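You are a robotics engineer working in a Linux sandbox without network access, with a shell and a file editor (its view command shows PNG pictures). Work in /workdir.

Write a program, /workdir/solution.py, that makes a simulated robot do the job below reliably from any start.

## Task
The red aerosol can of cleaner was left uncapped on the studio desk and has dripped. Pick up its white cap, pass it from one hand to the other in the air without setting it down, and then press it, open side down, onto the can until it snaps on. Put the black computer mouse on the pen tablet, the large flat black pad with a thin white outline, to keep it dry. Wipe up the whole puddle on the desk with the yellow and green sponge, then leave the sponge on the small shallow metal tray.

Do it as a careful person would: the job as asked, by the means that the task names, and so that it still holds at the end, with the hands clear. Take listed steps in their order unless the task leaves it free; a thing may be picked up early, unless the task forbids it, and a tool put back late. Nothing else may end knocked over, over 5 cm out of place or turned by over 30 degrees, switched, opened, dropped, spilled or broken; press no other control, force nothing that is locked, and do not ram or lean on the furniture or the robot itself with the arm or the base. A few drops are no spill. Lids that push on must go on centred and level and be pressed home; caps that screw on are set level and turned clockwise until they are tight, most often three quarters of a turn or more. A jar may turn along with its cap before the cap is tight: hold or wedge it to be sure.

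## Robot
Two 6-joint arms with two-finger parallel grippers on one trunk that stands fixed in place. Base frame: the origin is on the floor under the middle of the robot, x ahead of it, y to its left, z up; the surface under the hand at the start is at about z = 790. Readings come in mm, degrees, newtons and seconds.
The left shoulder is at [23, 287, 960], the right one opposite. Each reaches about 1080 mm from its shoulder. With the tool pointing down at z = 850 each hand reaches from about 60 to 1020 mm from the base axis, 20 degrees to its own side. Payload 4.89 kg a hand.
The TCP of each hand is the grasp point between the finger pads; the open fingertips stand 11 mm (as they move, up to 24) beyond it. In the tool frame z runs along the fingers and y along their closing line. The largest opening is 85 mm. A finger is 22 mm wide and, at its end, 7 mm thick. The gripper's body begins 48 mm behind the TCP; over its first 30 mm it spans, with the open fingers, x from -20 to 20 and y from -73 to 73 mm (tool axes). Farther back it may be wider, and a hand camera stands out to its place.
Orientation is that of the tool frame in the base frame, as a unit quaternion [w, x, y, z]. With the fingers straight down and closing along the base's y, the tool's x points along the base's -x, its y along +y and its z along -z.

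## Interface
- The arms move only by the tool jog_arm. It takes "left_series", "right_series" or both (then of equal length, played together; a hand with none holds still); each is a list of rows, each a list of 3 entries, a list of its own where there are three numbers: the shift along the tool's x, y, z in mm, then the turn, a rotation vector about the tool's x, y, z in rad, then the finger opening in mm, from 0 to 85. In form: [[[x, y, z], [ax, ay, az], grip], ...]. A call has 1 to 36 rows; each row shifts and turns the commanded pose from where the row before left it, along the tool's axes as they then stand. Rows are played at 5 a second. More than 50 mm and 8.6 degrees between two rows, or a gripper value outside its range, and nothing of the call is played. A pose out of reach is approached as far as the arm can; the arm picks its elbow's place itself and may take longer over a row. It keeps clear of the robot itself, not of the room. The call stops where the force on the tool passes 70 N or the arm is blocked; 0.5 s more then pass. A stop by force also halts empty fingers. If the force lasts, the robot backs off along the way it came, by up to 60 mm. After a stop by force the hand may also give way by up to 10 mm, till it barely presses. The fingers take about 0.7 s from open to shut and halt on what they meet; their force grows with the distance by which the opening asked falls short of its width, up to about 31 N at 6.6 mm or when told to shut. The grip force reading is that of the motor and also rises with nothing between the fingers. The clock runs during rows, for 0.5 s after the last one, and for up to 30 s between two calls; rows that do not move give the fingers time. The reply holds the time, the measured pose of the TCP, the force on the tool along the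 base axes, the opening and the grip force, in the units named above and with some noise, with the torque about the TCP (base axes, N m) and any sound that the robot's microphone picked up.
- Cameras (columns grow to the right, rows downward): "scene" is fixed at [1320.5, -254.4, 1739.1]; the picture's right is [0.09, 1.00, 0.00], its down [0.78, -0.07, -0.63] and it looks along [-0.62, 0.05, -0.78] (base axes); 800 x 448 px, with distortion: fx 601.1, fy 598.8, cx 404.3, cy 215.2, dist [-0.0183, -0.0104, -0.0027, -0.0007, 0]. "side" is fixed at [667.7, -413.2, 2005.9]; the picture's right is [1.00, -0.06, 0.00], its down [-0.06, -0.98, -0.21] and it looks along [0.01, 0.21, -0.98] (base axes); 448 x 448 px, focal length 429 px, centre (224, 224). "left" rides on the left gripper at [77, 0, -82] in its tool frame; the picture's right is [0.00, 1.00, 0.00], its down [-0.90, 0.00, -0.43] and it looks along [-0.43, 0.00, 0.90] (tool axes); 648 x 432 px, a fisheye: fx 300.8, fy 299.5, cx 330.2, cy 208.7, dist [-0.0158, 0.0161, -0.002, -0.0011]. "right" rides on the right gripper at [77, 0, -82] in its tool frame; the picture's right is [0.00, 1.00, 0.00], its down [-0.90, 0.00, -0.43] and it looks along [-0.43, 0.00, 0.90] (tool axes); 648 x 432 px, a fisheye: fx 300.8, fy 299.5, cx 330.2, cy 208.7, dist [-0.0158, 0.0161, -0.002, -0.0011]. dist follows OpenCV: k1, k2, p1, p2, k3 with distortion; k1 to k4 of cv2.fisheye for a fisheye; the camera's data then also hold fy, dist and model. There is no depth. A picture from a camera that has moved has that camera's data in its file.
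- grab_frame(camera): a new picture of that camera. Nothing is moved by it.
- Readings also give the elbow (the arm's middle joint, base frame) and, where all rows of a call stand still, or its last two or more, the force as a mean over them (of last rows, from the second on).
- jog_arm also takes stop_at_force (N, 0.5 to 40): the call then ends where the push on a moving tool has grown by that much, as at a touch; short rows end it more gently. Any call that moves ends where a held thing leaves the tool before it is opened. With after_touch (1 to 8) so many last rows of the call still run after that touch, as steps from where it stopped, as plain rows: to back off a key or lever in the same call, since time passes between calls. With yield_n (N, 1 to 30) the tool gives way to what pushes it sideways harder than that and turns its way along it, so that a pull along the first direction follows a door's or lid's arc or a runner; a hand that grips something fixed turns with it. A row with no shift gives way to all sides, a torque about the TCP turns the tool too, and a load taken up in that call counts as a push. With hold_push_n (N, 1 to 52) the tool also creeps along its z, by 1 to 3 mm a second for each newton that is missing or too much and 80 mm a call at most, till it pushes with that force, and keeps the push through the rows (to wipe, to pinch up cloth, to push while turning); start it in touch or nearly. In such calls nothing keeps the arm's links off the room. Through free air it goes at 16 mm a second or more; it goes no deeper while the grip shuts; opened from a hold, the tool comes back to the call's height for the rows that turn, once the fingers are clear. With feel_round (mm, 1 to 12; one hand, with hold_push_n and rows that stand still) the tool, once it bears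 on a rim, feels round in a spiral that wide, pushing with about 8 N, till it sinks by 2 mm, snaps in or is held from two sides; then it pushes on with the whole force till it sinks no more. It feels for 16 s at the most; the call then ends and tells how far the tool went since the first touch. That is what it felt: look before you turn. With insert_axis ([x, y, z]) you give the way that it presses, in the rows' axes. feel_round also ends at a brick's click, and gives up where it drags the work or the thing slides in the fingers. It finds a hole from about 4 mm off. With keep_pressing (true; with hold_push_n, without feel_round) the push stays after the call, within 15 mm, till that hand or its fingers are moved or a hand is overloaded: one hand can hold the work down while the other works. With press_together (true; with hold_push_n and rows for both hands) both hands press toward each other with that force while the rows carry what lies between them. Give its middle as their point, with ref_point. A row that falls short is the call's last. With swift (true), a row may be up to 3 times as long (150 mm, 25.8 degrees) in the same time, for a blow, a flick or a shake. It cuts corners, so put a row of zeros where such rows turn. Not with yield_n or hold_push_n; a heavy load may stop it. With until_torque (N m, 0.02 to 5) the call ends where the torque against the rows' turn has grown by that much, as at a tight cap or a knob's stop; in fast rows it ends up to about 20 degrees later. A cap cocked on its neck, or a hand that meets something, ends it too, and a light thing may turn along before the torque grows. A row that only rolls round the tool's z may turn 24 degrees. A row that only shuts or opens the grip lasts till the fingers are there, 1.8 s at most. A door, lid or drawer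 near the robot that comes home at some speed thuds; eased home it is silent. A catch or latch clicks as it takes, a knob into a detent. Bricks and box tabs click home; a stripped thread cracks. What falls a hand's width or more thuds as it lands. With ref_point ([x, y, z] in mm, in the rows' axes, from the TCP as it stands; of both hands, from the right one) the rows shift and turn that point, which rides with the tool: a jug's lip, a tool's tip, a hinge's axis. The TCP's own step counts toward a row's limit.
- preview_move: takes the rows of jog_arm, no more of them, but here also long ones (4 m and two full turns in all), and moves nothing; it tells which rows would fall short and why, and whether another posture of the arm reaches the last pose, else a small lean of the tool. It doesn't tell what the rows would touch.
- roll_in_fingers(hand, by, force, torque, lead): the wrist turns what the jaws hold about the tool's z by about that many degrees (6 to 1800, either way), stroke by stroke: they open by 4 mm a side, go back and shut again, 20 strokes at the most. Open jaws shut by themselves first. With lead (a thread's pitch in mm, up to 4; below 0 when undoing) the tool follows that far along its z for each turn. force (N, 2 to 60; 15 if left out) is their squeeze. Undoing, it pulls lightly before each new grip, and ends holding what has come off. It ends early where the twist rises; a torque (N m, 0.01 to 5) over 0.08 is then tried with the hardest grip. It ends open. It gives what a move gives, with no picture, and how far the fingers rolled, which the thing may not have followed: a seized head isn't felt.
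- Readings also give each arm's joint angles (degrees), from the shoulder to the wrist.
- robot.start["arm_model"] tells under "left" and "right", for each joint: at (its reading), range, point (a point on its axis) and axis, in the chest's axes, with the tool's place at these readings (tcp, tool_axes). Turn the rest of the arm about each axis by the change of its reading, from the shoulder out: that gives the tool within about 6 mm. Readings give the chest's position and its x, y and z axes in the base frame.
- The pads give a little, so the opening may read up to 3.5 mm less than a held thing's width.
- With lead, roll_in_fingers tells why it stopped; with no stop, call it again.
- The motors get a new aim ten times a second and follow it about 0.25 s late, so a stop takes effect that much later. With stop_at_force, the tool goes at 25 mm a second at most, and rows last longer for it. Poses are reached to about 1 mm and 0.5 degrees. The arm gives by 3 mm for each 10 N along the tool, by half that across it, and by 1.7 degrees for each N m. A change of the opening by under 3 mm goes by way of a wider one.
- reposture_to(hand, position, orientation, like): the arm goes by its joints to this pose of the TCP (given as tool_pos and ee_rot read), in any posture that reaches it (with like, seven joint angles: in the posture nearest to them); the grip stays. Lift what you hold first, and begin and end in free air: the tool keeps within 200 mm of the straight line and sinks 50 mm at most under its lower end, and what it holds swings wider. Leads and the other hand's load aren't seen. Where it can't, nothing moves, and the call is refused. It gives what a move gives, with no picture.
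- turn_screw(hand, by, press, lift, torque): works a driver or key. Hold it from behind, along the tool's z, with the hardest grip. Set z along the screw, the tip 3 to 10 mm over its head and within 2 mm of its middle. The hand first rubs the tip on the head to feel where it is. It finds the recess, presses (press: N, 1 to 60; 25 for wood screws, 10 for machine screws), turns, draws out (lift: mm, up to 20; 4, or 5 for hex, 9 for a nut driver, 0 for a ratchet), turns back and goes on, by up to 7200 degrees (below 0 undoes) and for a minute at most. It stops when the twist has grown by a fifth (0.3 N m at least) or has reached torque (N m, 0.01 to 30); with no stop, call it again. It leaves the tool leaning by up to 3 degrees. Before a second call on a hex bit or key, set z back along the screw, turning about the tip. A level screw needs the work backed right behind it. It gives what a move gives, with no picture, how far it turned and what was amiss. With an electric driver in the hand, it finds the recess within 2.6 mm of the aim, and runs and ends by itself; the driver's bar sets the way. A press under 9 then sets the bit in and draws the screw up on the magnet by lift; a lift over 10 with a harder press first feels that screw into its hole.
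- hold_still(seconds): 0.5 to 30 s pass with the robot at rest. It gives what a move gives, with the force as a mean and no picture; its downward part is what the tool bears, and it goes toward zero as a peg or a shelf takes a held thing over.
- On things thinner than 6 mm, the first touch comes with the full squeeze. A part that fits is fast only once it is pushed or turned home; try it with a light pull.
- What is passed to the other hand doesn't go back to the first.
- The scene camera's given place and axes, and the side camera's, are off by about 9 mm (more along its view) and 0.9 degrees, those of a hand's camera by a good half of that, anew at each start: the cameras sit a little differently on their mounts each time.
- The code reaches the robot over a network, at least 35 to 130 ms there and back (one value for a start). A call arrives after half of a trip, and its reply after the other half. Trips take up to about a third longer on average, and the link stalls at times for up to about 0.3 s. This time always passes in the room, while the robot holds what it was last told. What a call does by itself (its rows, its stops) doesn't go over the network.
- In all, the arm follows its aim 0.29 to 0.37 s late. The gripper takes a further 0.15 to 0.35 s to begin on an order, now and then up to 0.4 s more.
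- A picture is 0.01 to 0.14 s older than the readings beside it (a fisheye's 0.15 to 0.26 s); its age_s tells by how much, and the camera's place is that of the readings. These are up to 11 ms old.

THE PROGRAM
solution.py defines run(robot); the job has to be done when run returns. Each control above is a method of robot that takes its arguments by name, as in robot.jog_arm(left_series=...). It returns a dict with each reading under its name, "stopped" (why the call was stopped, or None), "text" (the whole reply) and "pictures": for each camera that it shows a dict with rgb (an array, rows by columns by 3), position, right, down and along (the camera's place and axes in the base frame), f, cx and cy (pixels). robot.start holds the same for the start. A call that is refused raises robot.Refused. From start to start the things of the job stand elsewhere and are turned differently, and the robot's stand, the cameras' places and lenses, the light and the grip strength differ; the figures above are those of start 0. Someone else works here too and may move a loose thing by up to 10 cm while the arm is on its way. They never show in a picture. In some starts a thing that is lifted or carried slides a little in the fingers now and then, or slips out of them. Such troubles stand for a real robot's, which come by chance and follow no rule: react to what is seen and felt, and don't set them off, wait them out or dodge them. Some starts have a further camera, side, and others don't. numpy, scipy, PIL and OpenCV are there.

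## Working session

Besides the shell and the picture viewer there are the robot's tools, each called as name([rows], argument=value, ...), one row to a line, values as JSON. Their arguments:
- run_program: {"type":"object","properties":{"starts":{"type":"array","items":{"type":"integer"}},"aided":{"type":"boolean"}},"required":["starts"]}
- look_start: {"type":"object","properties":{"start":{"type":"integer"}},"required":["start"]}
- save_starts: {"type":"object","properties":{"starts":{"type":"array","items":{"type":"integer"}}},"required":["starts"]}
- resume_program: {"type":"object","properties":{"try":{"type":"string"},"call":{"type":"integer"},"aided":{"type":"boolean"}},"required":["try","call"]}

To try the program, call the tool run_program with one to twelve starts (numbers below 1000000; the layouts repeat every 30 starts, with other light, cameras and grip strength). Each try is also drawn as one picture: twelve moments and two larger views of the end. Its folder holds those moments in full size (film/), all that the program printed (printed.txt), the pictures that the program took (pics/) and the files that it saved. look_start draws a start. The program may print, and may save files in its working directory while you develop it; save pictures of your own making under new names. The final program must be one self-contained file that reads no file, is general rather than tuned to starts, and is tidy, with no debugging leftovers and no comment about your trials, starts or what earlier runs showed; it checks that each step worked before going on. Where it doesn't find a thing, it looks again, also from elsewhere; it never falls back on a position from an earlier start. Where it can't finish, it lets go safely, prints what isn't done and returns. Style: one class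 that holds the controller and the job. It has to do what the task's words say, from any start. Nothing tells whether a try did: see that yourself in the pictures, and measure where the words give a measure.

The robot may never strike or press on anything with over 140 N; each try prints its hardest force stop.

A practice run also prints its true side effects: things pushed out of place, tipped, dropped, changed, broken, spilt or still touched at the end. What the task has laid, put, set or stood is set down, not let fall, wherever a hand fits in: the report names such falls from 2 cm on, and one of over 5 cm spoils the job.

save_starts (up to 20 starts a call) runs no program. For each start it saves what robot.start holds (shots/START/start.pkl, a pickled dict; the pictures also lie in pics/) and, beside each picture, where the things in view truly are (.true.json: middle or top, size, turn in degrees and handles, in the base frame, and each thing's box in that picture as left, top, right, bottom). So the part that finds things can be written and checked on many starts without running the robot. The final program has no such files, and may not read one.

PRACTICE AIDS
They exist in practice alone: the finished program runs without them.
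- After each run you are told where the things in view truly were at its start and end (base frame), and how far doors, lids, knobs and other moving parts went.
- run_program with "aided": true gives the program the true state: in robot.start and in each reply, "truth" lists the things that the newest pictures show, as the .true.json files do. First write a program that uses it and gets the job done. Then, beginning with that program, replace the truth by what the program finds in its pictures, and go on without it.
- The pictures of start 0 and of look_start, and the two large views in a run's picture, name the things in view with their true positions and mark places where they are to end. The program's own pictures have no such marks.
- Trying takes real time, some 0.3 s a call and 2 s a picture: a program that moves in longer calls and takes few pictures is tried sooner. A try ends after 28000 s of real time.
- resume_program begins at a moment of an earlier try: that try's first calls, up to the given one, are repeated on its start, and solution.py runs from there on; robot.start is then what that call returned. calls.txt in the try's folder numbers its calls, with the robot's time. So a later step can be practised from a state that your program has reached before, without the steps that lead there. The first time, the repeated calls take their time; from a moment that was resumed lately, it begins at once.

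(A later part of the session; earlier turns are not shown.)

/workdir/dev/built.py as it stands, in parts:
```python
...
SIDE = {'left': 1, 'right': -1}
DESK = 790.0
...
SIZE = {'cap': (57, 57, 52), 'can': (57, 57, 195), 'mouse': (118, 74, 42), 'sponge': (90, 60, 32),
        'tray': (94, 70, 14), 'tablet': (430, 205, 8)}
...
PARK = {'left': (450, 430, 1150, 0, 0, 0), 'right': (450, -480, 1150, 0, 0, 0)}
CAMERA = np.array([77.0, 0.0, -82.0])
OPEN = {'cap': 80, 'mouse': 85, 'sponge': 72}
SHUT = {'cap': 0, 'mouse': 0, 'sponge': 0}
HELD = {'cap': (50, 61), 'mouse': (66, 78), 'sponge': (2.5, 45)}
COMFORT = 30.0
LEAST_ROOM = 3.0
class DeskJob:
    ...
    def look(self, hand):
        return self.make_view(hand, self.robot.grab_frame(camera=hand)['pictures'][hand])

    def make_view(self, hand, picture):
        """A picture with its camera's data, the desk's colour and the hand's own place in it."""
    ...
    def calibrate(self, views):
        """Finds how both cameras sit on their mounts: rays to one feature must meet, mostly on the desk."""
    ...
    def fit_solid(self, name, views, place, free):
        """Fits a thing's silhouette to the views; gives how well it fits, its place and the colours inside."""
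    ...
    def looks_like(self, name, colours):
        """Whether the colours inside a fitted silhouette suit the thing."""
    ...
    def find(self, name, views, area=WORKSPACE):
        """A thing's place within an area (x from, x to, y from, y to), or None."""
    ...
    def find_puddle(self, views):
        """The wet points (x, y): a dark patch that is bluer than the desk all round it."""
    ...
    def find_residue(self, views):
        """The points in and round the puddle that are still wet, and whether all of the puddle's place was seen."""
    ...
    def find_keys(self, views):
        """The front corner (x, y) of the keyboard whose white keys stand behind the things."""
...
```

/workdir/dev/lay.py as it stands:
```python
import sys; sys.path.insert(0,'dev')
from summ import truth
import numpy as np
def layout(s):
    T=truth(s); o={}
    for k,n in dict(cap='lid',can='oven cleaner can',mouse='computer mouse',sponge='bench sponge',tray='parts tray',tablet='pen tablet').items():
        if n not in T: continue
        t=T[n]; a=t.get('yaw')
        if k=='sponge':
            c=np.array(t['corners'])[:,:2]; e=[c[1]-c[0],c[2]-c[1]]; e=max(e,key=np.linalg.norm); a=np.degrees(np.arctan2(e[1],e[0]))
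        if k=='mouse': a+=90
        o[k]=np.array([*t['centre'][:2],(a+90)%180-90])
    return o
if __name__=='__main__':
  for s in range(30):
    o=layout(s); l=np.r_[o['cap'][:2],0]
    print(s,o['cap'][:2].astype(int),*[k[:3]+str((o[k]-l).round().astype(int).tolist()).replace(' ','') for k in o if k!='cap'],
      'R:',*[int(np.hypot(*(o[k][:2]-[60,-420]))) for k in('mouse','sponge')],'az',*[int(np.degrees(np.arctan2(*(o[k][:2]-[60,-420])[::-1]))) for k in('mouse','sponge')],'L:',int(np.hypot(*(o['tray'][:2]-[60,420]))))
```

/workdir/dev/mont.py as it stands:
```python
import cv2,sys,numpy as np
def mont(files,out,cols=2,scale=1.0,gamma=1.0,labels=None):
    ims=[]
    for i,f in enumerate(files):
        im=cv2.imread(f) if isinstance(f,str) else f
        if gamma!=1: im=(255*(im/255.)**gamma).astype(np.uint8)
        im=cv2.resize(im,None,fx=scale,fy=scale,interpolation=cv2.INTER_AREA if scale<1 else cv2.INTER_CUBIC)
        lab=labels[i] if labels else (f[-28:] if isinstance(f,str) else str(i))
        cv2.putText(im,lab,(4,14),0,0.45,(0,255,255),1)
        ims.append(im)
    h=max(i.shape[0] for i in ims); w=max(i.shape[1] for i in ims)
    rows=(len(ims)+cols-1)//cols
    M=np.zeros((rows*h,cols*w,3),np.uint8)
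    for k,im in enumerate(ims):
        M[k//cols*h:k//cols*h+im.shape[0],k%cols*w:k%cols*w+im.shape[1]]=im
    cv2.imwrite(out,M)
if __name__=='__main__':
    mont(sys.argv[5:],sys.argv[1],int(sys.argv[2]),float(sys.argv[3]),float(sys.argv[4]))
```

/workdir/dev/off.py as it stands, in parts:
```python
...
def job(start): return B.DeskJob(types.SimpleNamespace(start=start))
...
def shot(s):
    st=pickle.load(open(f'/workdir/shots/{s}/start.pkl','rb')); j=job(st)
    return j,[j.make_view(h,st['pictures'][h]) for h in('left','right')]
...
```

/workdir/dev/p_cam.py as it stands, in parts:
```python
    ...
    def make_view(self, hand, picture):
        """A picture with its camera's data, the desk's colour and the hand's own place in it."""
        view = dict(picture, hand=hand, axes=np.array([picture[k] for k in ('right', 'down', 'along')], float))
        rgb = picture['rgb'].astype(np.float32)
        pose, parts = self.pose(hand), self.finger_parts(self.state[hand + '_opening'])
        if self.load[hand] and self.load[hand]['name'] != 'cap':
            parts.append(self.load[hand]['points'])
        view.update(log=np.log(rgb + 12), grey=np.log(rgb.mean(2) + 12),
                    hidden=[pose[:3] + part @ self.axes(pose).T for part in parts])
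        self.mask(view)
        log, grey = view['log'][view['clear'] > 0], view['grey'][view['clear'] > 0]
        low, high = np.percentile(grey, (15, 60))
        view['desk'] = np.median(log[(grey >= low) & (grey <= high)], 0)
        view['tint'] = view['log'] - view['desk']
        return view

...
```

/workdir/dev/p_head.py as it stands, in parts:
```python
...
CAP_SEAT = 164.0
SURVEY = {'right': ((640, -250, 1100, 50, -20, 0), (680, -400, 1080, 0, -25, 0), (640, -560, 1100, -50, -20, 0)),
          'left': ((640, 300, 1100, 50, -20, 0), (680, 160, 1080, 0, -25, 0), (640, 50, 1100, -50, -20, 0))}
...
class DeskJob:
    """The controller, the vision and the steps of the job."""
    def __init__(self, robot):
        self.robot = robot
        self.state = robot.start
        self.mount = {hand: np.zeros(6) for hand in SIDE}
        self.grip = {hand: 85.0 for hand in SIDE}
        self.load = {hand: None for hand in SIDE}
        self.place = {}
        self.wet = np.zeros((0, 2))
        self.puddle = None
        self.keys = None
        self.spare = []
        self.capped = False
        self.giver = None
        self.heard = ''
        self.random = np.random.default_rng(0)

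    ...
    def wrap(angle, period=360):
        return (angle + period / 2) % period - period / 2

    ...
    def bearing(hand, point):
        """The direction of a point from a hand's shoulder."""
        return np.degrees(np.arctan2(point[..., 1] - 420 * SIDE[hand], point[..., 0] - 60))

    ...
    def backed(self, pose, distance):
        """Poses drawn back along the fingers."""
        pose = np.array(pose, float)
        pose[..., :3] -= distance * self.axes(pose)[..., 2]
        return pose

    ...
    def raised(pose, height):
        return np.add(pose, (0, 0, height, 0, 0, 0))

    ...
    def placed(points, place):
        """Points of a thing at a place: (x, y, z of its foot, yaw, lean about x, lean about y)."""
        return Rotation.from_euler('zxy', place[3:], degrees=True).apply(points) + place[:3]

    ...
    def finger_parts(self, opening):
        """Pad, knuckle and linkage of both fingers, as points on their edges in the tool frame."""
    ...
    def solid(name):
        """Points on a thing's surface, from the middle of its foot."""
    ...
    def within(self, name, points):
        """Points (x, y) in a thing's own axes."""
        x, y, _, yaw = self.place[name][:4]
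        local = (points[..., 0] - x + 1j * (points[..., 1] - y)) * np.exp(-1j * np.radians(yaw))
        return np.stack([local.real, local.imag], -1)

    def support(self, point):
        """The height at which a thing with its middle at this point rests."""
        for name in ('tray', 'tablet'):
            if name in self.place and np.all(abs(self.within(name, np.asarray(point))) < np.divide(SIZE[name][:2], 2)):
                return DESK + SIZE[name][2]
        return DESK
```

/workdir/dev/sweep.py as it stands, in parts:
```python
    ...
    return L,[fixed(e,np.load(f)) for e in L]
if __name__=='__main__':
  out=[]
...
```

```bash
cd /workdir; cat > dev/p_plan.py <<'EOF'

    # Planning

    def arm(self, hand, poses):
        """Balls (x, y, z, radius) that cover the hand's body, wrist and forearm, and how much reach is to spare."""
        side, axes = SIDE[hand], self.axes(poses)
        shoulder, up = np.array([60, 420 * side, 960]), np.array([0, 0, 1])
        wrist = poses[..., :3] - 242 * axes[..., 2]
        radius = np.maximum(np.linalg.norm((wrist - shoulder)[..., :2], axis=-1), 135)
        azimuth = np.radians(self.bearing(hand, wrist)) + side * np.arcsin(134 / radius)
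        ahead = np.stack([np.cos(azimuth), np.sin(azimuth), 0 * azimuth], -1)
        across = np.cross(up, ahead)
        link = np.cross(axes[..., 2], across)
        bend = np.linalg.norm(link, axis=-1)
        link /= np.maximum(bend, 1e-6)[..., None]
        joint = wrist - 100 * link
        end = joint + 127 * side * across
        out, high = np.sum((end - shoulder) * ahead, -1), end[..., 2] - shoulder[2]
        span = np.hypot(out, high)
        rise = np.arctan2(high, out) + np.arccos(np.clip((425 ** 2 + span ** 2 - 392 ** 2) / (850 * span), -1, 1))
        elbow = shoulder + 425 * (np.cos(rise)[..., None] * ahead + np.sin(rise)[..., None] * up)
        forearm = np.degrees(np.arctan2(np.sum((end - elbow) * ahead, -1), (end - elbow)[..., 2])) % 360
        fold = forearm + np.degrees(np.arctan2(link[..., 2], np.sum(link * ahead, -1)))
        spare = np.min([2 * (805 - span), 2 * (out - 200), 5 * (270 - fold), 200 * (bend - 0.55),
                        3 * (155 - abs(poses[..., 3] - np.degrees(azimuth)))], 0)
        body = np.array([(0, 0, -100, 42), (0, 0, -140, 42), (0, 0, -190, 45), (0, 0, -242, 50), (-38, 0, -88, 22),
                         (-38, 0, -105, 22), (48, 0, -102, 24), (77, 0, -97, 22)], float)
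        centres = [poses[..., :3] + axes @ ball[:3] for ball in body] + [joint + 50 * link, joint - 15 * link]
        centres += [(joint + end) / 2] + [end + part * (elbow - end) for part in np.linspace(-0.03, 1, 9)]
        radii = np.r_[body[:, 3], np.full(len(centres) - len(body), 52)]
        centres = np.stack(centres, -2)
        return np.concatenate([centres, np.broadcast_to(radii[:, None], (*centres.shape[:-1], 1))], -1), spare

    def obstacles(self, skip):
        """What stands on the desk, as rounded boxes (x, y, yaw, half length, half width, corner radius, top)."""
        boxes = []
        for name, (x, y, z, yaw, _, _) in self.place.items():
            if name not in skip:
                length, width, height = SIZE[name]
                corner = width / 2 if name in ('cap', 'can', 'mouse') else 0
                boxes.append((x, y, yaw, length / 2, width / 2, corner, z + height + 21 * (name == 'can' and self.capped)))
        if self.keys is not None:
            x, y = self.keys
            boxes += [(x + 292, y + 560, 0, 300, 600, 0, DESK + 68), (x + 335, y, 0, 300, 1500, 0, DESK + 80),
                      (x + 530, y, 0, 300, 1500, 0, DESK + 600)]
        return boxes

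    def room(self, hand, poses, opening=None, skip=(), alone=False):
        """How far the arm, the fingers and what they hold stay from everything else; below 0 out of reach too."""
        poses = np.asarray(poses, float)
        balls, spare = self.arm(hand, poses)
        points = np.concatenate(self.finger_parts(self.state[hand + '_opening'] if opening is None else opening))
        if self.load[hand]:
            points = np.concatenate([points, self.load[hand]['points'][::3]])
        points = poses[..., None, :3] + points @ np.swapaxes(self.axes(poses), -1, -2)
        cloud = np.concatenate([balls, np.concatenate([points, 0 * points[..., :1]], -1)], -2)
        low = cloud[..., 2] - cloud[..., 3]
        gaps = np.full(low.shape, 2 * COMFORT)
        for x, y, yaw, length, width, corner, top in self.obstacles(skip):
            near = low < top + 2 * COMFORT
            p = cloud[near]
            local = (p[:, 0] - x + 1j * (p[:, 1] - y)) * np.exp(-1j * np.radians(yaw))
            u, v = abs(local.real) - length + corner, abs(local.imag) - width + corner
            aside = np.hypot(np.maximum(u, 0), np.maximum(v, 0)) + np.minimum(np.maximum(u, v), 0) - corner
            above = p[:, 2] - top
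            gap = np.hypot(np.maximum(aside, 0), np.maximum(above, 0)) + np.minimum(np.maximum(aside, above), 0)
            gaps[near] = np.minimum(gaps[near], gap - p[:, 3])
        limits = [gaps.min(-1), spare, low[..., :balls.shape[-2]].min(-1) - DESK, 10 * (low.min(-1) - DESK + 15)]
        if not alone:
            other = self.pose(self.other(hand))
            theirs = np.r_[self.arm(self.other(hand), other)[0], [(*self.backed(other, 40)[:3], 65)]]
            mine = cloud[..., np.r_[:balls.shape[-2], balls.shape[-2]:cloud.shape[-2]:9], None, :]
            apart = np.linalg.norm(mine[..., :3] - theirs[:, :3], axis=-1) - mine[..., 3] - theirs[:, 3]
            limits.append(apart.min((-1, -2)))
        return np.min(limits, 0)

    @staticmethod
    def other(hand):
        return 'left' if hand == 'right' else 'right'

    def route(self, hand, goal):
        """A smooth path to a pose that keeps its distance, and keeps a load low, over the desk and dry."""
        start = self.pose(hand)
        u = np.linspace(0, 1, 33)[:, None]
        line = start + u * (goal - start)
        bends = np.hstack([4 * u * (1 - u) ** 3, 6 * u ** 2 * (1 - u) ** 2, 4 * u ** 3 * (1 - u)])
        loaded = self.load[hand] and self.load[hand]['name'] != 'cap'
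        wet = spatial.cKDTree(self.wet) if loaded and len(self.wet) and self.load[hand]['name'] == 'mouse' else None
        room = self.room(hand, line)
        if room.min() >= min(COMFORT, room[0], room[-1]) - 1 and not (wet and wet.query(line[:, :2])[0].min() < 45):
            return line

        def cost(paths):
            gaps = self.room(hand, paths)
            steps = np.linalg.norm(np.diff(paths[..., :4], axis=-2), axis=-1)
            price = 1 + 12 * np.clip(1 - gaps / COMFORT, 0, 3) ** 2 + 100 * (gaps < LEAST_ROOM)
            if loaded:
                price += np.maximum(paths[..., 2] - DESK - 100, 0) / 40
                price += np.maximum(self.front - paths[..., 0], 0) / 10
            if wet:
                price += 2 * (wet.query(paths[..., :2])[0] < 45)
            return np.sum((price[:, 1:] + price[:, :-1]) * (steps + 5), 1)

        best = np.zeros((1, 3, 6))
        for spread in (170, 120, 80, 50, 30, 15):
            noise = self.random.normal(size=(90, 3, 6)) + self.random.normal(size=(90, 1, 6))
            trials = np.concatenate([best, best[self.random.integers(len(best), size=90)]
                                     + spread * noise * (0.7, 0.7, 0.7, 0.2, 0, 0)])
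            best = trials[np.argsort(cost(line + bends @ trials))[:5]]
        path = line + bends @ best[0]
        if self.room(hand, path).min() < min(0, room[0], room[-1]) - 2:
            raise RuntimeError(f'the {hand} hand has no clear way')
        return path

    def pick_best(self, poses, rooms, faults, what):
        """Of poses with enough room, the one whose room less its faults is greatest."""
        merit = np.where(rooms >= LEAST_ROOM, np.minimum(rooms, COMFORT) - faults, -np.inf)
        if not np.isfinite(merit.max()):
            raise RuntimeError(f'there is no room {what}')
        return poses.reshape(-1, 6)[merit.argmax()]

    def view_pose(self, hand, point, distance, aside=0):
        """A pose from which the hand's camera looks down on a point, past what the hand holds."""
        now = self.pose(hand)
        aim = np.array([-0.02, 0, 1] if self.load[hand] else [-0.3, 0, 0.95])
        turns = self.bearing(hand, np.asarray(point)) + np.arange(-90, 91, 15)
        yaw, pitch, more = np.array(list(itertools.product(turns, (-20, -10, 0, 15, 30), (0, 50, 100)))).T
        poses = np.stack([0 * yaw, 0 * yaw, 0 * yaw, yaw, pitch, 0 * yaw], -1)
        sight = self.axes(poses) @ aim
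        poses[:, :3] = np.r_[point[:2], DESK] - sight * (distance + more[:, None]) - self.axes(poses) @ CAMERA
        faults = 0.4 * np.degrees(np.arccos(np.clip(-sight[:, 2], -1, 1))) + more / 10
        faults += abs(self.wrap(yaw - now[3] - aside)) / 20
        if 'can' in self.place:
            rays = np.r_[point[:2], DESK] - sight[:, None] * np.arange(20, 240, 20)[:, None]
            faults += np.maximum(90 - np.linalg.norm(rays[..., :2] - self.place['can'][:2], axis=-1).min(1), 0) / 4
        return self.pick_best(poses, self.room(hand, poses), faults, 'to look from')

    def grasps(self, name, place, styles):
        """The poses that grip a thing at a place in these styles (turn from the thing's yaw, pitch, roll)."""
        styles = np.asarray(styles, float)
        poses = np.concatenate([0 * styles + place[:3], styles + (place[3], 0, 0)], -1)
        if name == 'cap':
            poses[..., 2] += 47
        else:
            pads = np.concatenate(self.finger_parts(SIZE[name][1])[:2])
            lowest = (self.axes(poses) @ pads.T)[..., 2, :].min(-1)
            poses[..., 2] += (3 if name == 'mouse' else 15 - 0.6 * abs(styles[..., 2])) - lowest
        return poses

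    def grasp_room(self, hand, name, poses, skip=()):
        """The least room at grasps, on the way down to them and above them."""
        stages = np.stack([poses, self.backed(poses, 45), self.backed(poses, 100)])
        return self.room(hand, stages, OPEN[name], (name, *skip), alone=True).min(0)

    def goals(self, target):
        """Places for a thing on the tablet, on the tray or at the puddle, each with a fault."""
        if target == 'puddle':
            return [(np.r_[self.puddle.mean(0), DESK, yaw], abs(yaw) / 15) for yaw in range(-90, 91, 30)]
        x, y, _, yaw = self.place[target][:4]
        top = DESK + SIZE[target][2]
        if target == 'tray':
            return [(np.array([x, y, top, yaw + turn]), 0) for turn in (-180, 0, 180)]
        return [(np.r_[self.placed([along, across, 0], self.place[target])[:2], top, turn], abs(along) / 10 + abs(across) / 4)
                for along in (-100, -50, 0, 50, 100) for across in (-15, 0, 15) for turn in range(-150, 151, 30)]

    def relays(self, hand, name):
        """Dry free places on the desk where the other hand can take a thing over, each with a fault."""
        places = [np.array([x + dx, y + dy, DESK, yaw]) for x, y in self.spare for dx in (-20, 10, 40)
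                  for dy in (-30, 0, 30) for yaw in range(-150, 151, 30)]
        places = [p for p in places if self.is_free(name, p)]
        if not places:
            return []
        poses = np.array([self.grasps(name, p, [(turn, 0, 0) for turn in (-180, 0, 180)]) for p in places])
        rooms = self.grasp_room(self.other(hand), name, poses).max(1)
        return [(p, 15 + COMFORT - min(room, COMFORT)) for p, room in zip(places, rooms) if room > 10]

    def is_free(self, name, place):
        """Whether a thing put at a place stays clear of the puddle and of all other things."""
        points = self.placed(self.solid(name)[:36] * (1, 1, 0), np.r_[place[:4], 0, 0])[:, :2]
        if len(self.wet) and spatial.distance.cdist(points, self.wet).min() < 25:
            return False
        return all(np.max(abs(self.within(other, points)) - np.divide(SIZE[other][:2], 2), 1).min() > 20
                   for other in self.place if other != name)

    def put_options(self, hand, name, target, tilts):
        """For each tilt (pitch, roll) of the hand, the poses that set a thing down, their room and their faults."""
        goals = self.goals(target) if target else []
        count = len(goals)
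        goals += self.relays(hand, name) if target != 'puddle' else []
        if not goals:
            raise RuntimeError(f'there is no place for the {name}')
        poses = np.array([self.grasps(name, place, [(0, *tilt) for tilt in tilts]) for place, _ in goals])
        rooms = np.concatenate([self.grasp_room(hand, name, part, skip)
                                for part, skip in ((poses[:count], (target,)), (poses[count:], ())) if len(part)])
        return poses, rooms, np.array([fault for _, fault in goals])[:, None]

    def choose_grasp(self, name, target):
        """The hand and the style of grasp with which a thing is best picked up and brought to a target."""
        rolls = (0, -8, 8, -15, 15) if name == 'sponge' else (0,)
        tilts = np.array(list(itertools.product((0, -10, 10, -20, 20, -30, 30), rolls)), float)
        styles = np.array([[(turn, *tilt) for tilt in tilts] for turn in (-360, -180, 0, 180, 360)])
        options = []
        for hand in SIDE:
            _, rooms, faults = self.put_options(hand, name, target, tilts * (1, 0))
            onward = np.where(rooms >= LEAST_ROOM, np.minimum(rooms, COMFORT) - faults, -np.inf).max(0)
            poses = self.grasps(name, self.place[name], styles)
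            rooms = self.grasp_room(hand, name, poses)
            merit = np.where(rooms >= LEAST_ROOM, 25 * np.sqrt(np.clip(rooms / COMFORT, 0, 1)), -np.inf) + onward
            merit -= abs(tilts) @ (0.2, 0.5) + abs(poses[..., 3] - self.bearing(hand, poses)) / 40
            options.append((merit.max(), hand, styles.reshape(-1, 3)[merit.argmax()]))
        merit, hand, style = max(options, key=lambda option: option[0])
        if not np.isfinite(merit):
            raise RuntimeError(f'neither hand has room to take the {name}')
        return hand, style

    def strokes(self, hand, last_yaw):
        """A zigzag of overlapping strokes over the wet points that bends round what stands near."""
        pose, step = self.pose(hand), 6.0
        height = DESK + self.load[hand]['height'] - 4
        best, chosen = -np.inf, None
        for yaw in np.arange(-150, 151, 15):
            turn = np.exp(1j * np.radians(yaw))
            wet = (self.wet @ (1, 1j)) / turn
            lanes = np.linspace(wet.real.min() + 12, wet.real.max() - 12, int(np.ptp(wet.real) / 28) + 1)
            lanes += wet.real.mean() - lanes.mean() if len(lanes) == 1 else 0
            across = np.arange(wet.real.min() - 36, wet.real.max() + 36, step)
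            along = np.arange(wet.imag.min() - 40, wet.imag.max() + 52, 2 * step)
            cells = (across + 1j * along[:, None]) * turn
            poses = np.stack(np.broadcast_arrays(cells.real, cells.imag, height, yaw, pose[4], 0), -1)
            rooms = self.room(hand, poses, skip=('sponge',), alone=True)
            labels, count = ndimage.label((rooms > 8) & (cells.real > self.front - 12))
            if not count:
                continue
            free = labels == 1 + np.argmax(np.bincount(labels.ravel())[1:])
            rows = np.flatnonzero(free.any(1))
            path, passes = [], 0
            for number, lane in enumerate(lanes):
                columns = np.argmin(abs(across - lane) + 1e3 * ~free[rows], 1)
                offset = abs(wet.real - np.interp(wet.imag, along[rows], across[columns]))
                passes += np.clip((42 - offset) / 10, 0, 1) * (wet.imag > along[rows[0]]) * (wet.imag < along[rows[-1]])
                path.append(poses[rows, columns][::1 - 2 * (number % 2)])
            merit = 100 * np.mean(np.minimum(passes, 1)) + 10 * np.mean(np.minimum(passes, 2))
            merit += np.minimum(self.room(hand, np.concatenate(path), skip=('sponge',), alone=True), COMFORT).mean() / 4
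            merit -= abs(yaw - pose[3]) / 60 + abs(self.wrap(yaw, 180)) / 30
            if last_yaw is not None:
                merit += min(abs(self.wrap(yaw - last_yaw, 180)), 45) / 8
            if merit > best and len(rows) > 2:
                best, chosen = merit, path
        if chosen is None:
            raise RuntimeError('there is no room to wipe')
        return chosen
EOF
cat > dev/p_move.py <<'EOF'

    # Moving

    def jog(self, hand, rows, **options):
        """Plays rows; gives why they were stopped, or None. Raises if the hand has lost its load."""
        for first in range(0, len(rows), 36):
            self.state = self.robot.jog_arm(**{hand + '_series': rows[first:first + 36]}, **options)
            self.heard += str(self.state.get('heard') or '')
            stopped = self.state['stopped']
            if self.load[hand]:
                name = self.load[hand]['name']
                if 'left the tool' in (stopped or '') or self.state[hand + '_opening'] < 0.6 * HELD[name][0]:
                    self.load[hand] = None
                    self.place[name] = np.r_[self.pose(hand)[:2], DESK, self.pose(hand)[3], 0, 0]
                    raise RuntimeError(f'the {name} slipped out of the {hand} hand')
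            if stopped:
                return stopped
        return None

    def follow(self, hand, path, speed=None, **options):
        """Moves along a path of poses with a soft start and end, at most at speed mm a row."""
        speed = speed or (28 if self.load[hand] else 45)
        path = np.vstack([self.pose(hand), path])
        steps = np.diff(path, axis=0)
        effort = np.maximum(np.linalg.norm(steps[:, :3], axis=1) / speed, abs(steps[:, 3:]).sum(1) / 8)
        total = np.r_[0, np.cumsum(effort + 1e-6)]
        u = np.linspace(0, 1, int(1.5 * total[-1]) + 2)
        u = u if options else u * u * (3 - 2 * u)
        poses = np.stack([np.interp(u * total[-1], total, column) for column in path.T], 1)
        axes = self.axes(poses)
        rows = [[(a.T @ shift).tolist(), Rotation.from_matrix(a.T @ b).as_rotvec().tolist(), self.grip[hand]]
                for a, b, shift in zip(axes, axes[1:], np.diff(poses[:, :3], axis=0))]
        return self.jog(hand, rows + [[[0, 0, 0], [0, 0, 0], self.grip[hand]]], **options)

    def move(self, hand, path, speed=None):
        """Moves through free air and checks that the hand got there."""
        goal = np.reshape(path, (-1, 6))[-1]
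        stopped = self.follow(hand, path, speed)
        miss = self.pose(hand) - goal
        if not stopped and (np.linalg.norm(miss[:3]) > 2.5 or abs(miss[3:]).max() > 1.5):
            stopped = self.follow(hand, goal, speed) if np.linalg.norm(miss[:3]) < 30 else None
            miss = self.pose(hand) - goal
        if stopped or np.linalg.norm(miss[:3]) > 8 or abs(miss[3:]).max() > 5:
            raise RuntimeError(f'the {hand} hand did not get to {np.round(goal)}: {stopped or "it fell short"}')

    def travel(self, hand, goal):
        self.move(hand, self.route(hand, np.asarray(goal, float))[1:])

    def feel(self, hand, goal, force, speed=6):
        """Moves gently toward a pose; gives whether the hand met something on the way."""
        return self.follow(hand, goal, speed, stop_at_force=force) is not None

    def fingers(self, hand, opening):
        self.grip[hand] = float(opening)
        self.jog(hand, [[[0, 0, 0], [0, 0, 0], self.grip[hand]]] * 3)

    def close_on(self, hand, name, place):
        """Shuts the fingers on a thing at a place and checks that they hold it."""
        self.fingers(hand, SHUT[name])
        opening = self.state[hand + '_opening']
        if not HELD[name][0] < opening < HELD[name][1]:
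            self.fingers(hand, OPEN[name])
            raise RuntimeError(f'the {hand} hand missed the {name}: it closed to {opening} mm')
        pose = self.pose(hand)
        self.load[hand] = dict(name=name, height=pose[2] - place[2],
                               points=(self.placed(self.solid(name), place) - pose[:3]) @ self.axes(pose))
        self.place.pop(name, None)

    def release(self, hand):
        name = self.load[hand]['name']
        self.load[hand] = None
        self.fingers(hand, OPEN[name] + 4 * (OPEN[name] < 81))

    def park(self, hand):
        if np.linalg.norm(self.pose(hand)[:3] - PARK[hand][:3]) > 20:
            self.travel(hand, PARK[hand])

    def holder(self, name):
        return next((hand for hand in SIDE if self.load[hand] and self.load[hand]['name'] == name), None)
EOF
cat > dev/t.py <<'EOF'
from off import *
def setup(s,capped=True):
    st=pickle.load(open(f'/workdir/shots/{s}/start.pkl','rb')); st=dict(st); j=job(st); o=layout(s)
    for n,p in o.items(): j.place[n]=np.array([p[0],p[1],790,p[2],0,0.])
    l=o['cap'][:2]; j.keys=l+(231,-72); j.spare=[l]
    g=np.mgrid[-46:47:3,-59:60:3].reshape(2,-1).T; j.puddle=j.wet=g[(g[:,0]/47)**2+(g[:,1]/60)**2<1]+l+(9,155); j.front=j.puddle[:,0].min()
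    if capped: j.capped=True; del j.place['cap']
    return j,o
if __name__=='__main__':
  for s in range(30):
    j,o=setup(s); t=time.time(); out=[]
    for n,tg in (('mouse','tablet'),('sponge','puddle')):
        try:
            h,st=j.choose_grasp(n,tg); g=j.grasps(n,j.place[n],st); r=j.grasp_room(h,n,g)
            P,R,F=j.put_options(h,n,tg,[(st[1],0)]); p=j.pick_best(P,R,F,''); k=np.argmin(abs(P.reshape(-1,6)-p).sum(1))
            out.append(f'{n} {h} yaw{g[3]:.0f} p{g[4]:.0f} r{g[5]:.0f} room {r:.0f} -> {(p[:2]-o["cap"][:2]).round()} room {R.ravel()[k]:.0f} f{F[k,0]:.0f}')
        except RuntimeError as e: out.append(str(e))
        if n=='mouse': j.place['mouse'][:2]=o['tablet'][:2]
    print(s,' | '.join(out),round(time.time()-t,1))
EOF
python dev/t.py; cp dev/t.py dev/setup.py
```

```text
0 mouse right yaw93 p0 r0 room 60 -> [ 160. -310.] room 36 f0 | sponge right yaw80 p0 r-15 room 27 -> [  9. 155.] room 60 f0 4.1
1 neither hand has room to take the mouse | sponge left yaw-105 p0 r15 room 18 -> [  9. 155.] room 60 f0 2.9
2 mouse right yaw82 p10 r0 room 58 -> [ 160. -310.] room 32 f0 | sponge left yaw-69 p0 r15 room 24 -> [  9. 155.] room 60 f0 4.1
3 mouse right yaw-27 p0 r0 room 32 -> [ 160. -310.] room 36 f0 | sponge left yaw-90 p0 r0 room 16 -> [  9. 155.] room 60 f0 3.2
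4 mouse right yaw129 p0 r0 room 60 -> [ 160. -310.] room 36 f0 | sponge left yaw7 p0 r0 room 56 -> [  9. 155.] room 60 f0 3.8
5 mouse right yaw6 p10 r0 room 60 -> [ 160. -310.] room 32 f0 | sponge left yaw-101 p-10 r8 room 3 -> [  9. 155.] room 60 f0 3.3
6 mouse right yaw-10 p20 r0 room 47 -> [ 160. -310.] room 32 f0 | sponge left yaw48 p10 r0 room 27 -> [  9. 155.] room 60 f0 3.9
7 mouse right yaw123 p0 r0 room 60 -> [ 160. -310.] room 36 f0 | sponge left yaw-90 p0 r0 room 16 -> [  9. 155.] room 60 f0 3.2
8 mouse right yaw135 p0 r0 room 60 -> [ 160. -310.] room 36 f0 | sponge left yaw13 p0 r0 room 35 -> [  9. 155.] room 60 f0 3.5
9 mouse right yaw-16 p0 r0 room 60 -> [  45. -475.] room 60 f0 | sponge left yaw14 p0 r0 room 42 -> [  9. 155.] room 60 f0 3.4
10 mouse right yaw-3 p0 r0 room 60 -> [ 160. -310.] room 36 f0 | sponge left yaw-159 p0 r0 room 27 -> [  9. 155.] room 60 f0 3.7
11 mouse right yaw-11 p0 r0 room 60 -> [ 160. -310.] room 36 f0 | sponge left yaw45 p30 r0 room 26 -> [  9. 155.] room 60 f0 3.9
12 mouse right yaw121 p0 r0 room 60 -> [  74. -515.] room 60 f0 | sponge left yaw29 p0 r0 room 46 -> [  9. 155.] room 60 f0 4.3
13 mouse right yaw18 p10 r0 room 57 -> [ 160. -310.] room 32 f0 | sponge left yaw-85 p10 r0 room 27 -> [  9. 155.] room 60 f0 4.1
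14 mouse right yaw94 p0 r0 room 56 -> [ 160. -310.] room 36 f0 | sponge left yaw15 p0 r0 room 25 -> [  9. 155.] room 51 f0 4.2
15 mouse right yaw1 p10 r0 room 60 -> [ 160. -310.] room 32 f0 | sponge left yaw17 p0 r0 room 25 -> [  9. 155.] room 60 f0 4.2
16 mouse right yaw6 p0 r0 room 60 -> [ 160. -310.] room 36 f0 | sponge left yaw-113 p0 r15 room 21 -> [  9. 155.] room 60 f0 3.9
17 mouse left yaw-46 p0 r0 room 60 -> [-20. -30.] room 46 f15 | sponge left yaw-52 p20 r8 room 21 -> [  9. 155.] room 60 f0 3.4
18 mouse right yaw60 p10 r0 room 60 -> [ 160. -310.] room 32 f0 | sponge left yaw-55 p0 r0 room 32 -> [  9. 155.] room 60 f0 3.0
19 mouse right yaw117 p0 r0 room 60 -> [ 160. -310.] room 36 f0 | sponge left yaw-90 p0 r0 room 16 -> [  9. 155.] room 60 f0 2.8
20 mouse right yaw19 p10 r0 room 42 -> [  70. -482.] room 60 f0 | sponge left yaw-89 p0 r15 room 15 -> [  9. 155.] room 60 f0 3.5
21 mouse left yaw-57 p0 r0 room 32 -> [-20. -30.] room 45 f15 | sponge left yaw-101 p0 r15 room 13 -> [  9. 155.] room 60 f0 4.0
22 mouse right yaw60 p0 r0 room 60 -> [ 160. -310.] room 36 f0 | sponge left yaw-25 p0 r0 room 37 -> [  9. 155.] room 60 f0 3.0
23 mouse right yaw91 p0 r0 room 60 -> [ 160. -310.] room 36 f0 | sponge left yaw-88 p0 r0 room 20 -> [  9. 155.] room 60 f0 4.2
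24 mouse right yaw71 p20 r0 room 14 -> [ 108. -508.] room 46 f0 | sponge right yaw80 p0 r-15 room 18 -> [  9. 155.] room 60 f0 4.4
25 mouse right yaw-24 p0 r0 room 60 -> [ 160. -310.] room 36 f0 | sponge left yaw-96 p0 r15 room 15 -> [  9. 155.] room 60 f0 2.5
26 mouse left yaw19 p0 r0 room 47 -> [-20. -30.] room 45 f15 | neither hand has room to take the sponge 3.7
27 mouse right yaw-2 p20 r0 room 36 -> [  64. -525.] room 60 f0 | sponge left yaw-74 p0 r0 room 60 -> [  9. 155.] room 60 f0 3.0
28 mouse right yaw-23 p0 r0 room 60 -> [  46. -466.] room 60 f0 | sponge left yaw-87 p0 r0 room 40 -> [  9. 155.] room 60 f0 3.1
29 mouse right yaw3 p10 r0 room 37 -> [  84. -516.] room 60 f0 | sponge left yaw-117 p0 r15 room 16 -> [  9. 155.] room 60 f0 3.2
```

```bash
cd /workdir; cat > dev/p_job.py <<'EOF'

    # Looking for things

    def survey(self):
        """Looks over the desk with both hands, calibrates their cameras and finds everything."""
        views = [self.make_view(hand, self.state['pictures'][hand]) for hand in SIDE]
        for hand in SURVEY:
            for pose in SURVEY[hand]:
                self.move(hand, pose)
                views.append(self.look(hand))
        self.calibrate(views)
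        self.note(views)
        if len(self.place) < len(SIZE) or self.puddle is None or self.keys is None:
            self.note(views + [view for hand in SIDE for view in self.sweep(hand, 1)])

    def note(self, views):
        """Finds in the views whatever is not known yet."""
        for name in ('tablet', 'tray', 'can', 'cap', 'mouse', 'sponge'):
            place = None if name in self.place else self.find(name, views)
            if place is not None:
                self.place[name] = place
                self.say(f'the {name} is at {place[:2].round()}')
        if self.keys is None and 'can' in self.place:
            self.keys = self.find_keys(views)
        if self.puddle is None:
            self.wet = self.find_puddle(views)
            if len(self.wet):
                self.puddle, self.front = self.wet, self.wet[:, 0].min()

    def sweep(self, hand, variant):
        """Pictures of a hand's half of the desk; each variant takes them from elsewhere."""
        self.park(self.other(hand))
        views = []
        for pose in SURVEY[hand]:
            pose = np.add(pose, ((0, 0, 0, 0, 0, 0), (40, -70 * SIDE[hand], 0, -0.5 * pose[3], 15, 0))[variant])
            if self.room(hand, pose) > 10:
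                self.travel(hand, pose)
                views.append(self.look(hand))
        return views

    def view_of(self, hand, point, distance=280, aside=0):
        self.travel(hand, self.view_pose(hand, point, distance, aside))
        return self.look(hand)

    def update(self, name, views):
        """Looks for a thing round its last place; gives whether the views show it."""
        x, y = self.place[name][:2]
        place = self.find(name, views, (x - 135, x + 135, y - 135, y + 135))
        if place is None:
            return False
        if name in ('mouse', 'sponge', 'tray', 'tablet'):
            place[3] = self.place[name][3] + self.wrap(place[3] - self.place[name][3], 180)
        if np.linalg.norm(place[:2] - (x, y)) > 15:
            self.say(f'the {name} is now at {place[:2].round()}')
        self.place[name] = place
        return True

    def locate(self, name, hand=None):
        """Finds a thing anew: from above its last place, from the side, then all over the desk."""
        if name in self.place:
            hand = hand or ('left' if self.place[name][1] > 0 else 'right')
            self.park(self.other(hand))
            views = []
            for distance, aside in ((330 if name in ('can', 'tablet') else 260, 0), (340, 70)):
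                views.append(self.view_of(hand, self.place[name], distance, aside))
                if self.update(name, views):
                    return
        for variant in (0, 1):
            views = [view for hand in SIDE if not self.load[hand] for view in self.sweep(hand, variant)]
            place = self.find(name, views) if views else None
            if place is not None:
                self.place[name] = place
                return
        raise RuntimeError(f'the {name} is nowhere to be seen')

    # Picking up and setting down

    def pick(self, name, choose):
        """Picks a thing up with the hand and in the style that choose() gives; gives the hand."""
        if name not in self.place:
            self.locate(name)
        for _ in range(4):
            hand, style = choose()
            expected = self.place[name].copy()
            self.park(self.other(hand))
            self.grip[hand] = 85.0
            self.travel(hand, self.backed(self.grasps(name, expected, style), 100))
            views = [self.look(hand)]
            if not self.update(name, views):
                self.locate(name, hand)
                continue
            grasp = self.grasps(name, self.place[name], style)
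            if np.linalg.norm(self.place[name][:2] - expected[:2]) < 12 and self.grasp_room(hand, name, grasp) > 1:
                break
        else:
            raise RuntimeError(f'the {name} is not where it can be gripped')
        place = self.place[name]
        self.grip[hand] = float(OPEN[name])
        self.move(hand, self.backed(grasp, 60))
        if self.feel(hand, grasp, 6):
            raise RuntimeError(f'the {hand} hand met something on its way down to the {name}')
        self.close_on(hand, name, place)
        self.load[hand]['tilt'] = style[1:] * (1, name != 'sponge')
        self.move(hand, [self.raised(grasp, 15), self.raised(self.backed(grasp, 45), 15)], 15)
        return hand

    def put(self, hand, target):
        """Sets a hand's load down on a target, or else on a free place for the other hand."""
        name = self.load[hand]['name']
        poses, rooms, faults = self.put_options(hand, name, target, [self.load[hand]['tilt']])
        faults = faults + abs(poses[..., 3] - self.pose(hand)[3]) / 30
        pose = self.pick_best(poses, rooms, faults, f'to set the {name} down')
        level = self.support(pose[:2])
        pose[2] = level + self.load[hand]['height']
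        self.travel(hand, self.raised(pose, 45))
        if not self.feel(hand, self.raised(pose, -12 if name == 'mouse' else -25), 2.5, 3):
            raise RuntimeError(f'the {name} did not touch down')
        pose = self.pose(hand)
        self.release(hand)
        self.place[name] = np.r_[pose[:2], level, pose[3], 0, 0]
        self.move(hand, [self.backed(pose, 40), self.backed(pose, 100)], 20)
        self.say(f'the {name} is set down at {pose[:2].round()}')
        views = [self.look(hand)]
        if not self.update(name, views):
            self.locate(name, hand)

    def rests_on(self, name, target):
        """Whether a thing lies well within the tablet or squarely on the tray."""
        if name not in self.place or target not in self.place:
            return False
        place = self.place[name]
        if target == 'tray':
            return (np.all(abs(self.within(target, place)) < (14, 11))
                    and abs(self.wrap(place[3] - self.place[target][3], 180)) < 20)
        return np.all(abs(self.within(target, self.placed(self.solid(name), place))) < (205, 92))

    def bring(self, name, target):
        """Brings a thing onto a target, by way of the desk and the other hand if one cannot reach both."""
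        for _ in range(4):
            hand = self.holder(name)
            if not hand and self.rests_on(name, target):
                self.locate(target)
                if not self.update(name, [self.look('left' if self.place[target][1] > 0 else 'right')]):
                    self.locate(name)
                if self.rests_on(name, target):
                    return
            if target not in self.place:
                self.locate(target)
            hand = hand or self.pick(name, lambda: self.choose_grasp(name, target))
            if self.put_options(hand, name, target, [self.load[hand]['tilt']])[1][:len(self.goals(target))].max() > 10:
                self.update(target, [self.view_of(hand, self.place[target], 200)])
            self.put(hand, target)
        raise RuntimeError(f'the {name} does not lie on the {target}')

    # The cap

    def cap_pose(self, hand, foot, turn=0):
        """The level hand that holds the upright cap from the side with the cap's foot at this point."""
        yaw = self.bearing(hand, np.asarray(foot)) + turn
        return self.backed(np.r_[foot[:2], foot[2] + 21, yaw, 83, 0], 6)

    def choose_cap_grasp(self):
        """The hand and the style of grasp for the cap; the other hand has to reach the can."""
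        styles = np.array(list(itertools.product(range(-180, 181, 10), (0, 10, 20), (0,))), float)
        options = []
        for hand in [self.giver] if self.giver else SIDE:
            poses = self.grasps('cap', self.place['cap'], styles)
            rooms = np.minimum(self.grasp_room(hand, 'cap', poses), self.press_turn(self.other(hand))[1])
            merit = np.where(rooms >= LEAST_ROOM, np.minimum(rooms, COMFORT), -np.inf) + 10 * (hand == 'left')
            merit -= 0.5 * styles[:, 1] + abs(poses[:, 3] + 65 * SIDE[hand]) / 15
            options.append((merit.max(), hand, styles[merit.argmax()]))
        merit, hand, style = max(options, key=lambda option: option[0])
        if not np.isfinite(merit):
            raise RuntimeError('neither hand has room to take the cap')
        return hand, style

    def press_turn(self, hand):
        """The best direction from which a hand presses the cap on, and the room that it has there."""
        foot = self.place['can'][:3] + (0, 0, CAP_SEAT)
        turns = np.arange(-40, 41, 10)
        rooms = self.room(hand, [self.cap_pose(hand, foot, turn) for turn in turns], 57, ('can', 'cap'), alone=True)
        best = np.argmax(np.minimum(rooms, COMFORT) - abs(turns) / 5)
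        return turns[best], rooms[best]

    def pass_cap(self, giver):
        """Passes the cap in the air: the giver holds it from above, the other hand takes it from the side."""
        taker, now = self.other(giver), self.pose(giver)
        feet = np.array([(now[0] + dx, now[1] + dy, DESK + dz) for dx in range(-30, 121, 30)
                         for dy in range(-90, 91, 30) for dz in (215, 235, 255)])
        taking = np.array([self.cap_pose(taker, foot) for foot in feet])
        giving = np.c_[feet + (0, 0, 47), taking[:, 3] - 90 * SIDE[giver], np.tile(now[4:], (len(feet), 1))]
        rooms = np.minimum(self.room(giver, [giving, self.backed(giving, 70)], 75, alone=True),
                           self.room(taker, [taking, self.backed(taking, 100)], 85, alone=True)).min(0)
        faults = np.linalg.norm(feet[:, :2] - now[:2] - (20, 0), axis=1) / 10 + (feet[:, 2] - DESK - 215) / 8
        give = self.pick_best(giving, rooms, faults, 'to pass the cap')
        take = self.cap_pose(taker, give[:3] - (0, 0, 47))
        self.grip[taker] = 85.0
        self.travel(taker, self.backed(take, 130))
        self.travel(giver, give)
        place = np.r_[give[:3] - (0, 0, 47), 0, 0, 0]
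        quality, seen, _ = self.fit_solid('cap', [self.look(giver), self.look(taker)], place, [0, 1, 2, 4, 5])
        self.say(f'hand-over fit {quality:.2f} {(seen - place).round(1)}')
        self.move(taker, self.backed(take, 60))
        if self.feel(taker, take, 6):
            self.move(taker, self.backed(take, 100))
            raise RuntimeError('the second hand met something before the cap')
        self.close_on(taker, 'cap', place)
        self.load[giver] = None
        self.fingers(giver, 72)
        self.move(giver, self.backed(give, 75), 25)
        self.fingers(taker, 0)
        self.say(f'the cap is passed from the {giver} hand to the {taker}')

    def watch_can(self, hand, yaw):
        """Brings a hand to where it sees the can's top across the direction of the other hand."""
        top = self.place['can'][:3] + (0, 0, 190)
        turn, pitch, distance = np.array(list(itertools.product(range(-30, 31, 10), (10, 20, 30), (240, 280)))).T
        poses = np.stack([0 * turn, 0 * turn, 0 * turn, yaw - 90 * SIDE[hand] + turn, pitch, 0 * turn], -1).astype(float)
        poses[:, :3] = top - (self.axes(poses) @ (-0.36, 0, 0.93)) * distance[:, None] - self.axes(poses) @ CAMERA
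        faults = abs(turn) / 5 + abs(pitch - 30) / 3 + distance / 20
        self.grip[hand] = 85.0
        self.travel(hand, self.pick_best(poses, self.room(hand, poses), faults, 'to watch the can from'))

    def cap_in_hand(self, hand, views):
        """Where the cap that a hand holds really is."""
        pose = self.pose(hand)
        foot, axis = (self.axes(pose) @ self.load[hand][key] for key in ('foot', 'axis'))
        place = np.r_[pose[:3] + foot, 0, np.degrees(np.arcsin(-axis[1])), np.degrees(np.arctan2(axis[0], axis[2]))]
        quality, seen, _ = self.fit_solid('cap', views, place, [0, 1, 2, 4, 5])
        self.say(f'cap in hand {quality:.2f} {(seen - place).round(1)}')
        return seen if quality > 0.3 else place

    def remember_cap(self, hand, place):
        pose = self.pose(hand)
        foot, top = self.placed([(0, 0, 0), (0, 0, 1)], place)
        self.load[hand].update(foot=(foot - pose[:3]) @ self.axes(pose), axis=(top - foot) @ self.axes(pose))

    def held_over(self, hand, foot, yaw):
        """The pose that holds the cap upright with its foot at a point."""
        axis = self.load[hand]['axis']
        pose = np.array([0, 0, 0, yaw, np.clip(np.degrees(np.arctan2(-axis[0], -axis[2])), 55, 89), 0])
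        pose[:3] = foot - self.axes(pose) @ self.load[hand]['foot']
        return pose

    def press_cap(self, hand):
        """Centres the cap over the can by sight and presses it down; gives whether it snapped on."""
        watcher = self.other(hand)
        pose = self.pose(hand)
        self.remember_cap(hand, np.r_[self.backed(pose, -6)[:3] - (0, 0, 21), 0, 0, 0])
        for _ in range(6):
            can = self.place['can']
            yaw = self.bearing(hand, can) + self.press_turn(hand)[0]
            above = self.held_over(hand, can[:3] + (0, 0, 212), yaw)
            if np.linalg.norm(self.pose(hand)[:2] - above[:2]) > 25:
                self.watch_can(watcher, yaw)
                if not self.update('can', [self.look(watcher)]):
                    self.locate('can', watcher)
                if np.linalg.norm(self.place['can'][:2] - can[:2]) > 25:
                    continue
                self.travel(hand, self.raised(above, 15))
            self.move(hand, above, 12)
            views = [self.look(watcher), self.look(hand)]
            cap = self.cap_in_hand(hand, views)
            self.remember_cap(hand, cap)
            if not self.update('can', views[:1]):
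                self.locate('can', watcher)
                self.watch_can(watcher, yaw)
            elif np.linalg.norm(cap[:2] - self.place['can'][:2]) < 5 and abs(cap[4:]).max() < 6:
                break
        seat = self.held_over(hand, self.place['can'][:3] + (0, 0, CAP_SEAT), yaw)
        self.move(hand, self.raised(seat, 42), 10)
        self.heard = ''
        if not self.feel(hand, self.raised(seat, 5), 12, 4) or 'snap' not in self.heard:
            self.feel(hand, np.r_[self.pose(hand)[:2], seat[2] - 14, seat[3:]], 20, 1.5)
        self.say(f'press {self.heard} {self.pose(hand) - seat} {self.state[hand + "_force"]}')
        return 'snap' in self.heard

    def cap_seen_on_can(self, hand):
        """The place of the cap if the hand's camera shows it on the can's top, else None."""
        views = [self.look(hand)]
        place = self.place['can'] + (0, 0, CAP_SEAT, 0, 0, 0)
        quality, seen, colours = self.fit_solid('cap', views, place, [2, 4, 5])
        self.say(f'cap on can {quality:.2f} {(seen - place).round(1)}')
        return seen if quality > 0.35 and self.looks_like('cap', colours) else None

    def cap_can(self):
        """Picks the cap up, passes it to the other hand and presses it onto the can."""
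        if 'can' not in self.place:
            self.locate('can')
        if not self.holder('cap'):
            self.giver = self.pick('cap', self.choose_cap_grasp)
            self.spare.append(self.pose(self.giver)[:2])
        taker = self.other(self.giver)
        if self.load[self.giver]:
            self.pass_cap(self.giver)
        for _ in range(3):
            snapped = self.press_cap(taker)
            pose = self.pose(taker)
            self.load[taker] = None
            self.fingers(taker, 85)
            seen = self.cap_seen_on_can(self.giver)
            self.capped = True
            if snapped:
                self.move(taker, self.backed(pose, 90), 20)
                return
        raise RuntimeError('the cap did not snap on')

    # The puddle

    def wipe(self):
        """Wipes over the puddle with the sponge until the camera shows no wet spot."""
        if self.puddle is None:
            raise RuntimeError('the puddle is nowhere to be seen')
        hand = self.holder('sponge') or self.pick('sponge', lambda: self.choose_grasp('sponge', 'puddle'))
        yaw = None
        for _ in range(5):
            lanes = self.strokes(hand, yaw)
            start, yaw = lanes[0][0], lanes[0][0][3]
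            self.travel(hand, self.raised(start, 50))
            if not self.feel(hand, self.raised(start, -15), 2.5, 4):
                raise RuntimeError('the sponge did not touch the desk')
            self.say(f'wiping {len(lanes)} lanes at {self.pose(hand).round()}')
            for lane in lanes:
                lane[:, 2] = self.pose(hand)[2]
                if self.follow(hand, lane, 14, hold_push_n=6):
                    raise RuntimeError('the sponge met something')
            self.move(hand, self.raised(self.pose(hand), 50), 15)
            views = []
            for aside in (0, 60):
                views.append(self.view_of(hand, self.puddle.mean(0), 270, aside))
                wet, seen = self.find_residue(views)
                if seen:
                    break
            self.say(f'{4 * len(wet)} mm2 still wet, {seen}')
            self.wet = wet if seen or len(wet) else self.puddle
            if not len(self.wet):
                self.spare.append(self.puddle.mean(0))
                return
        raise RuntimeError('some of the puddle is left')

    # The job

    def say(self, text):
        print(f'{self.state["time"]:6.1f} s: {text}')

    def back_off(self):
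        """Lifts both hands clear after a step went wrong."""
        for hand in SIDE:
            pose = self.pose(hand)
            if pose[2] < DESK + 100:
                self.follow(hand, self.backed(pose, 70), 15)

    def attempt(self, label, step, tries=6):
        for _ in range(tries):
            try:
                step()
                self.say(f'done: {label}')
                return True
            except (RuntimeError, self.robot.Refused) as trouble:
                self.say(str(trouble))
                self.back_off()
        return False

    def run(self):
        self.survey()
        steps = (('cap pressed onto the can', self.cap_can),
                 ('mouse on the tablet', lambda: self.bring('mouse', 'tablet')),
                 ('puddle wiped up', self.wipe),
                 ('sponge on the tray', lambda: self.bring('sponge', 'tray')))
        undone = [label for label, step in steps if not self.attempt(label, step)]
        for hand in SIDE:
            self.park(hand)
        print('Not done: ' + ', '.join(undone) if undone else 'The job is done.')


def run(robot):
    DeskJob(robot).run()
EOF
sed -i 's/        self.keys = None$/        self.keys = None\n        self.front = WORKSPACE[0]/' dev/p_head.py
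cat > dev/build.sh <<'EOF'
cd /workdir; cat dev/p_{head,cam,find,plan,move,job}.py > dev/built.py; cp dev/built.py solution.py
EOF
bash dev/build.sh
cat > solution.py <<'EOF'
import sys,contextlib; sys.path.insert(0,'/workdir/dev')
import numpy as np
np.set_printoptions(suppress=True,precision=1)
from built import *
def run(robot):
    j=DeskJob(robot); j.survey(); print(j.keys, j.mount)
    j.park('right'); x=j.keys[0]; y=190
    h='left'; j.grip[h]=0
    j.travel(h,[x-70,y-250+20,1100,-90,0,0]) if False else None
    yy=j.place['mouse'][1]+95
    yy=j.keys[1]+70
    print('probe y',yy)
    j.park('left'); h='right'; j.grip[h]=0
    j.travel(h,[x-80,yy,930,90,0,-45])
    for z in (850,842,834,824,810):
        tip=np.array([x-30,yy,z,90,0,-45.]); p=j.backed(tip,24)
        j.move(h,p); t=j.feel(h,p+(50,0,0,0,0,0),2,1.0); q=j.backed(j.pose(h),-24)
        print(z,t,q[:3]-(x,0,0),j.state[h+'_force'],j.heard); j.move(h,p)
    j.move(h,j.raised(p,100))
EOF
```

```text
(no output)
```

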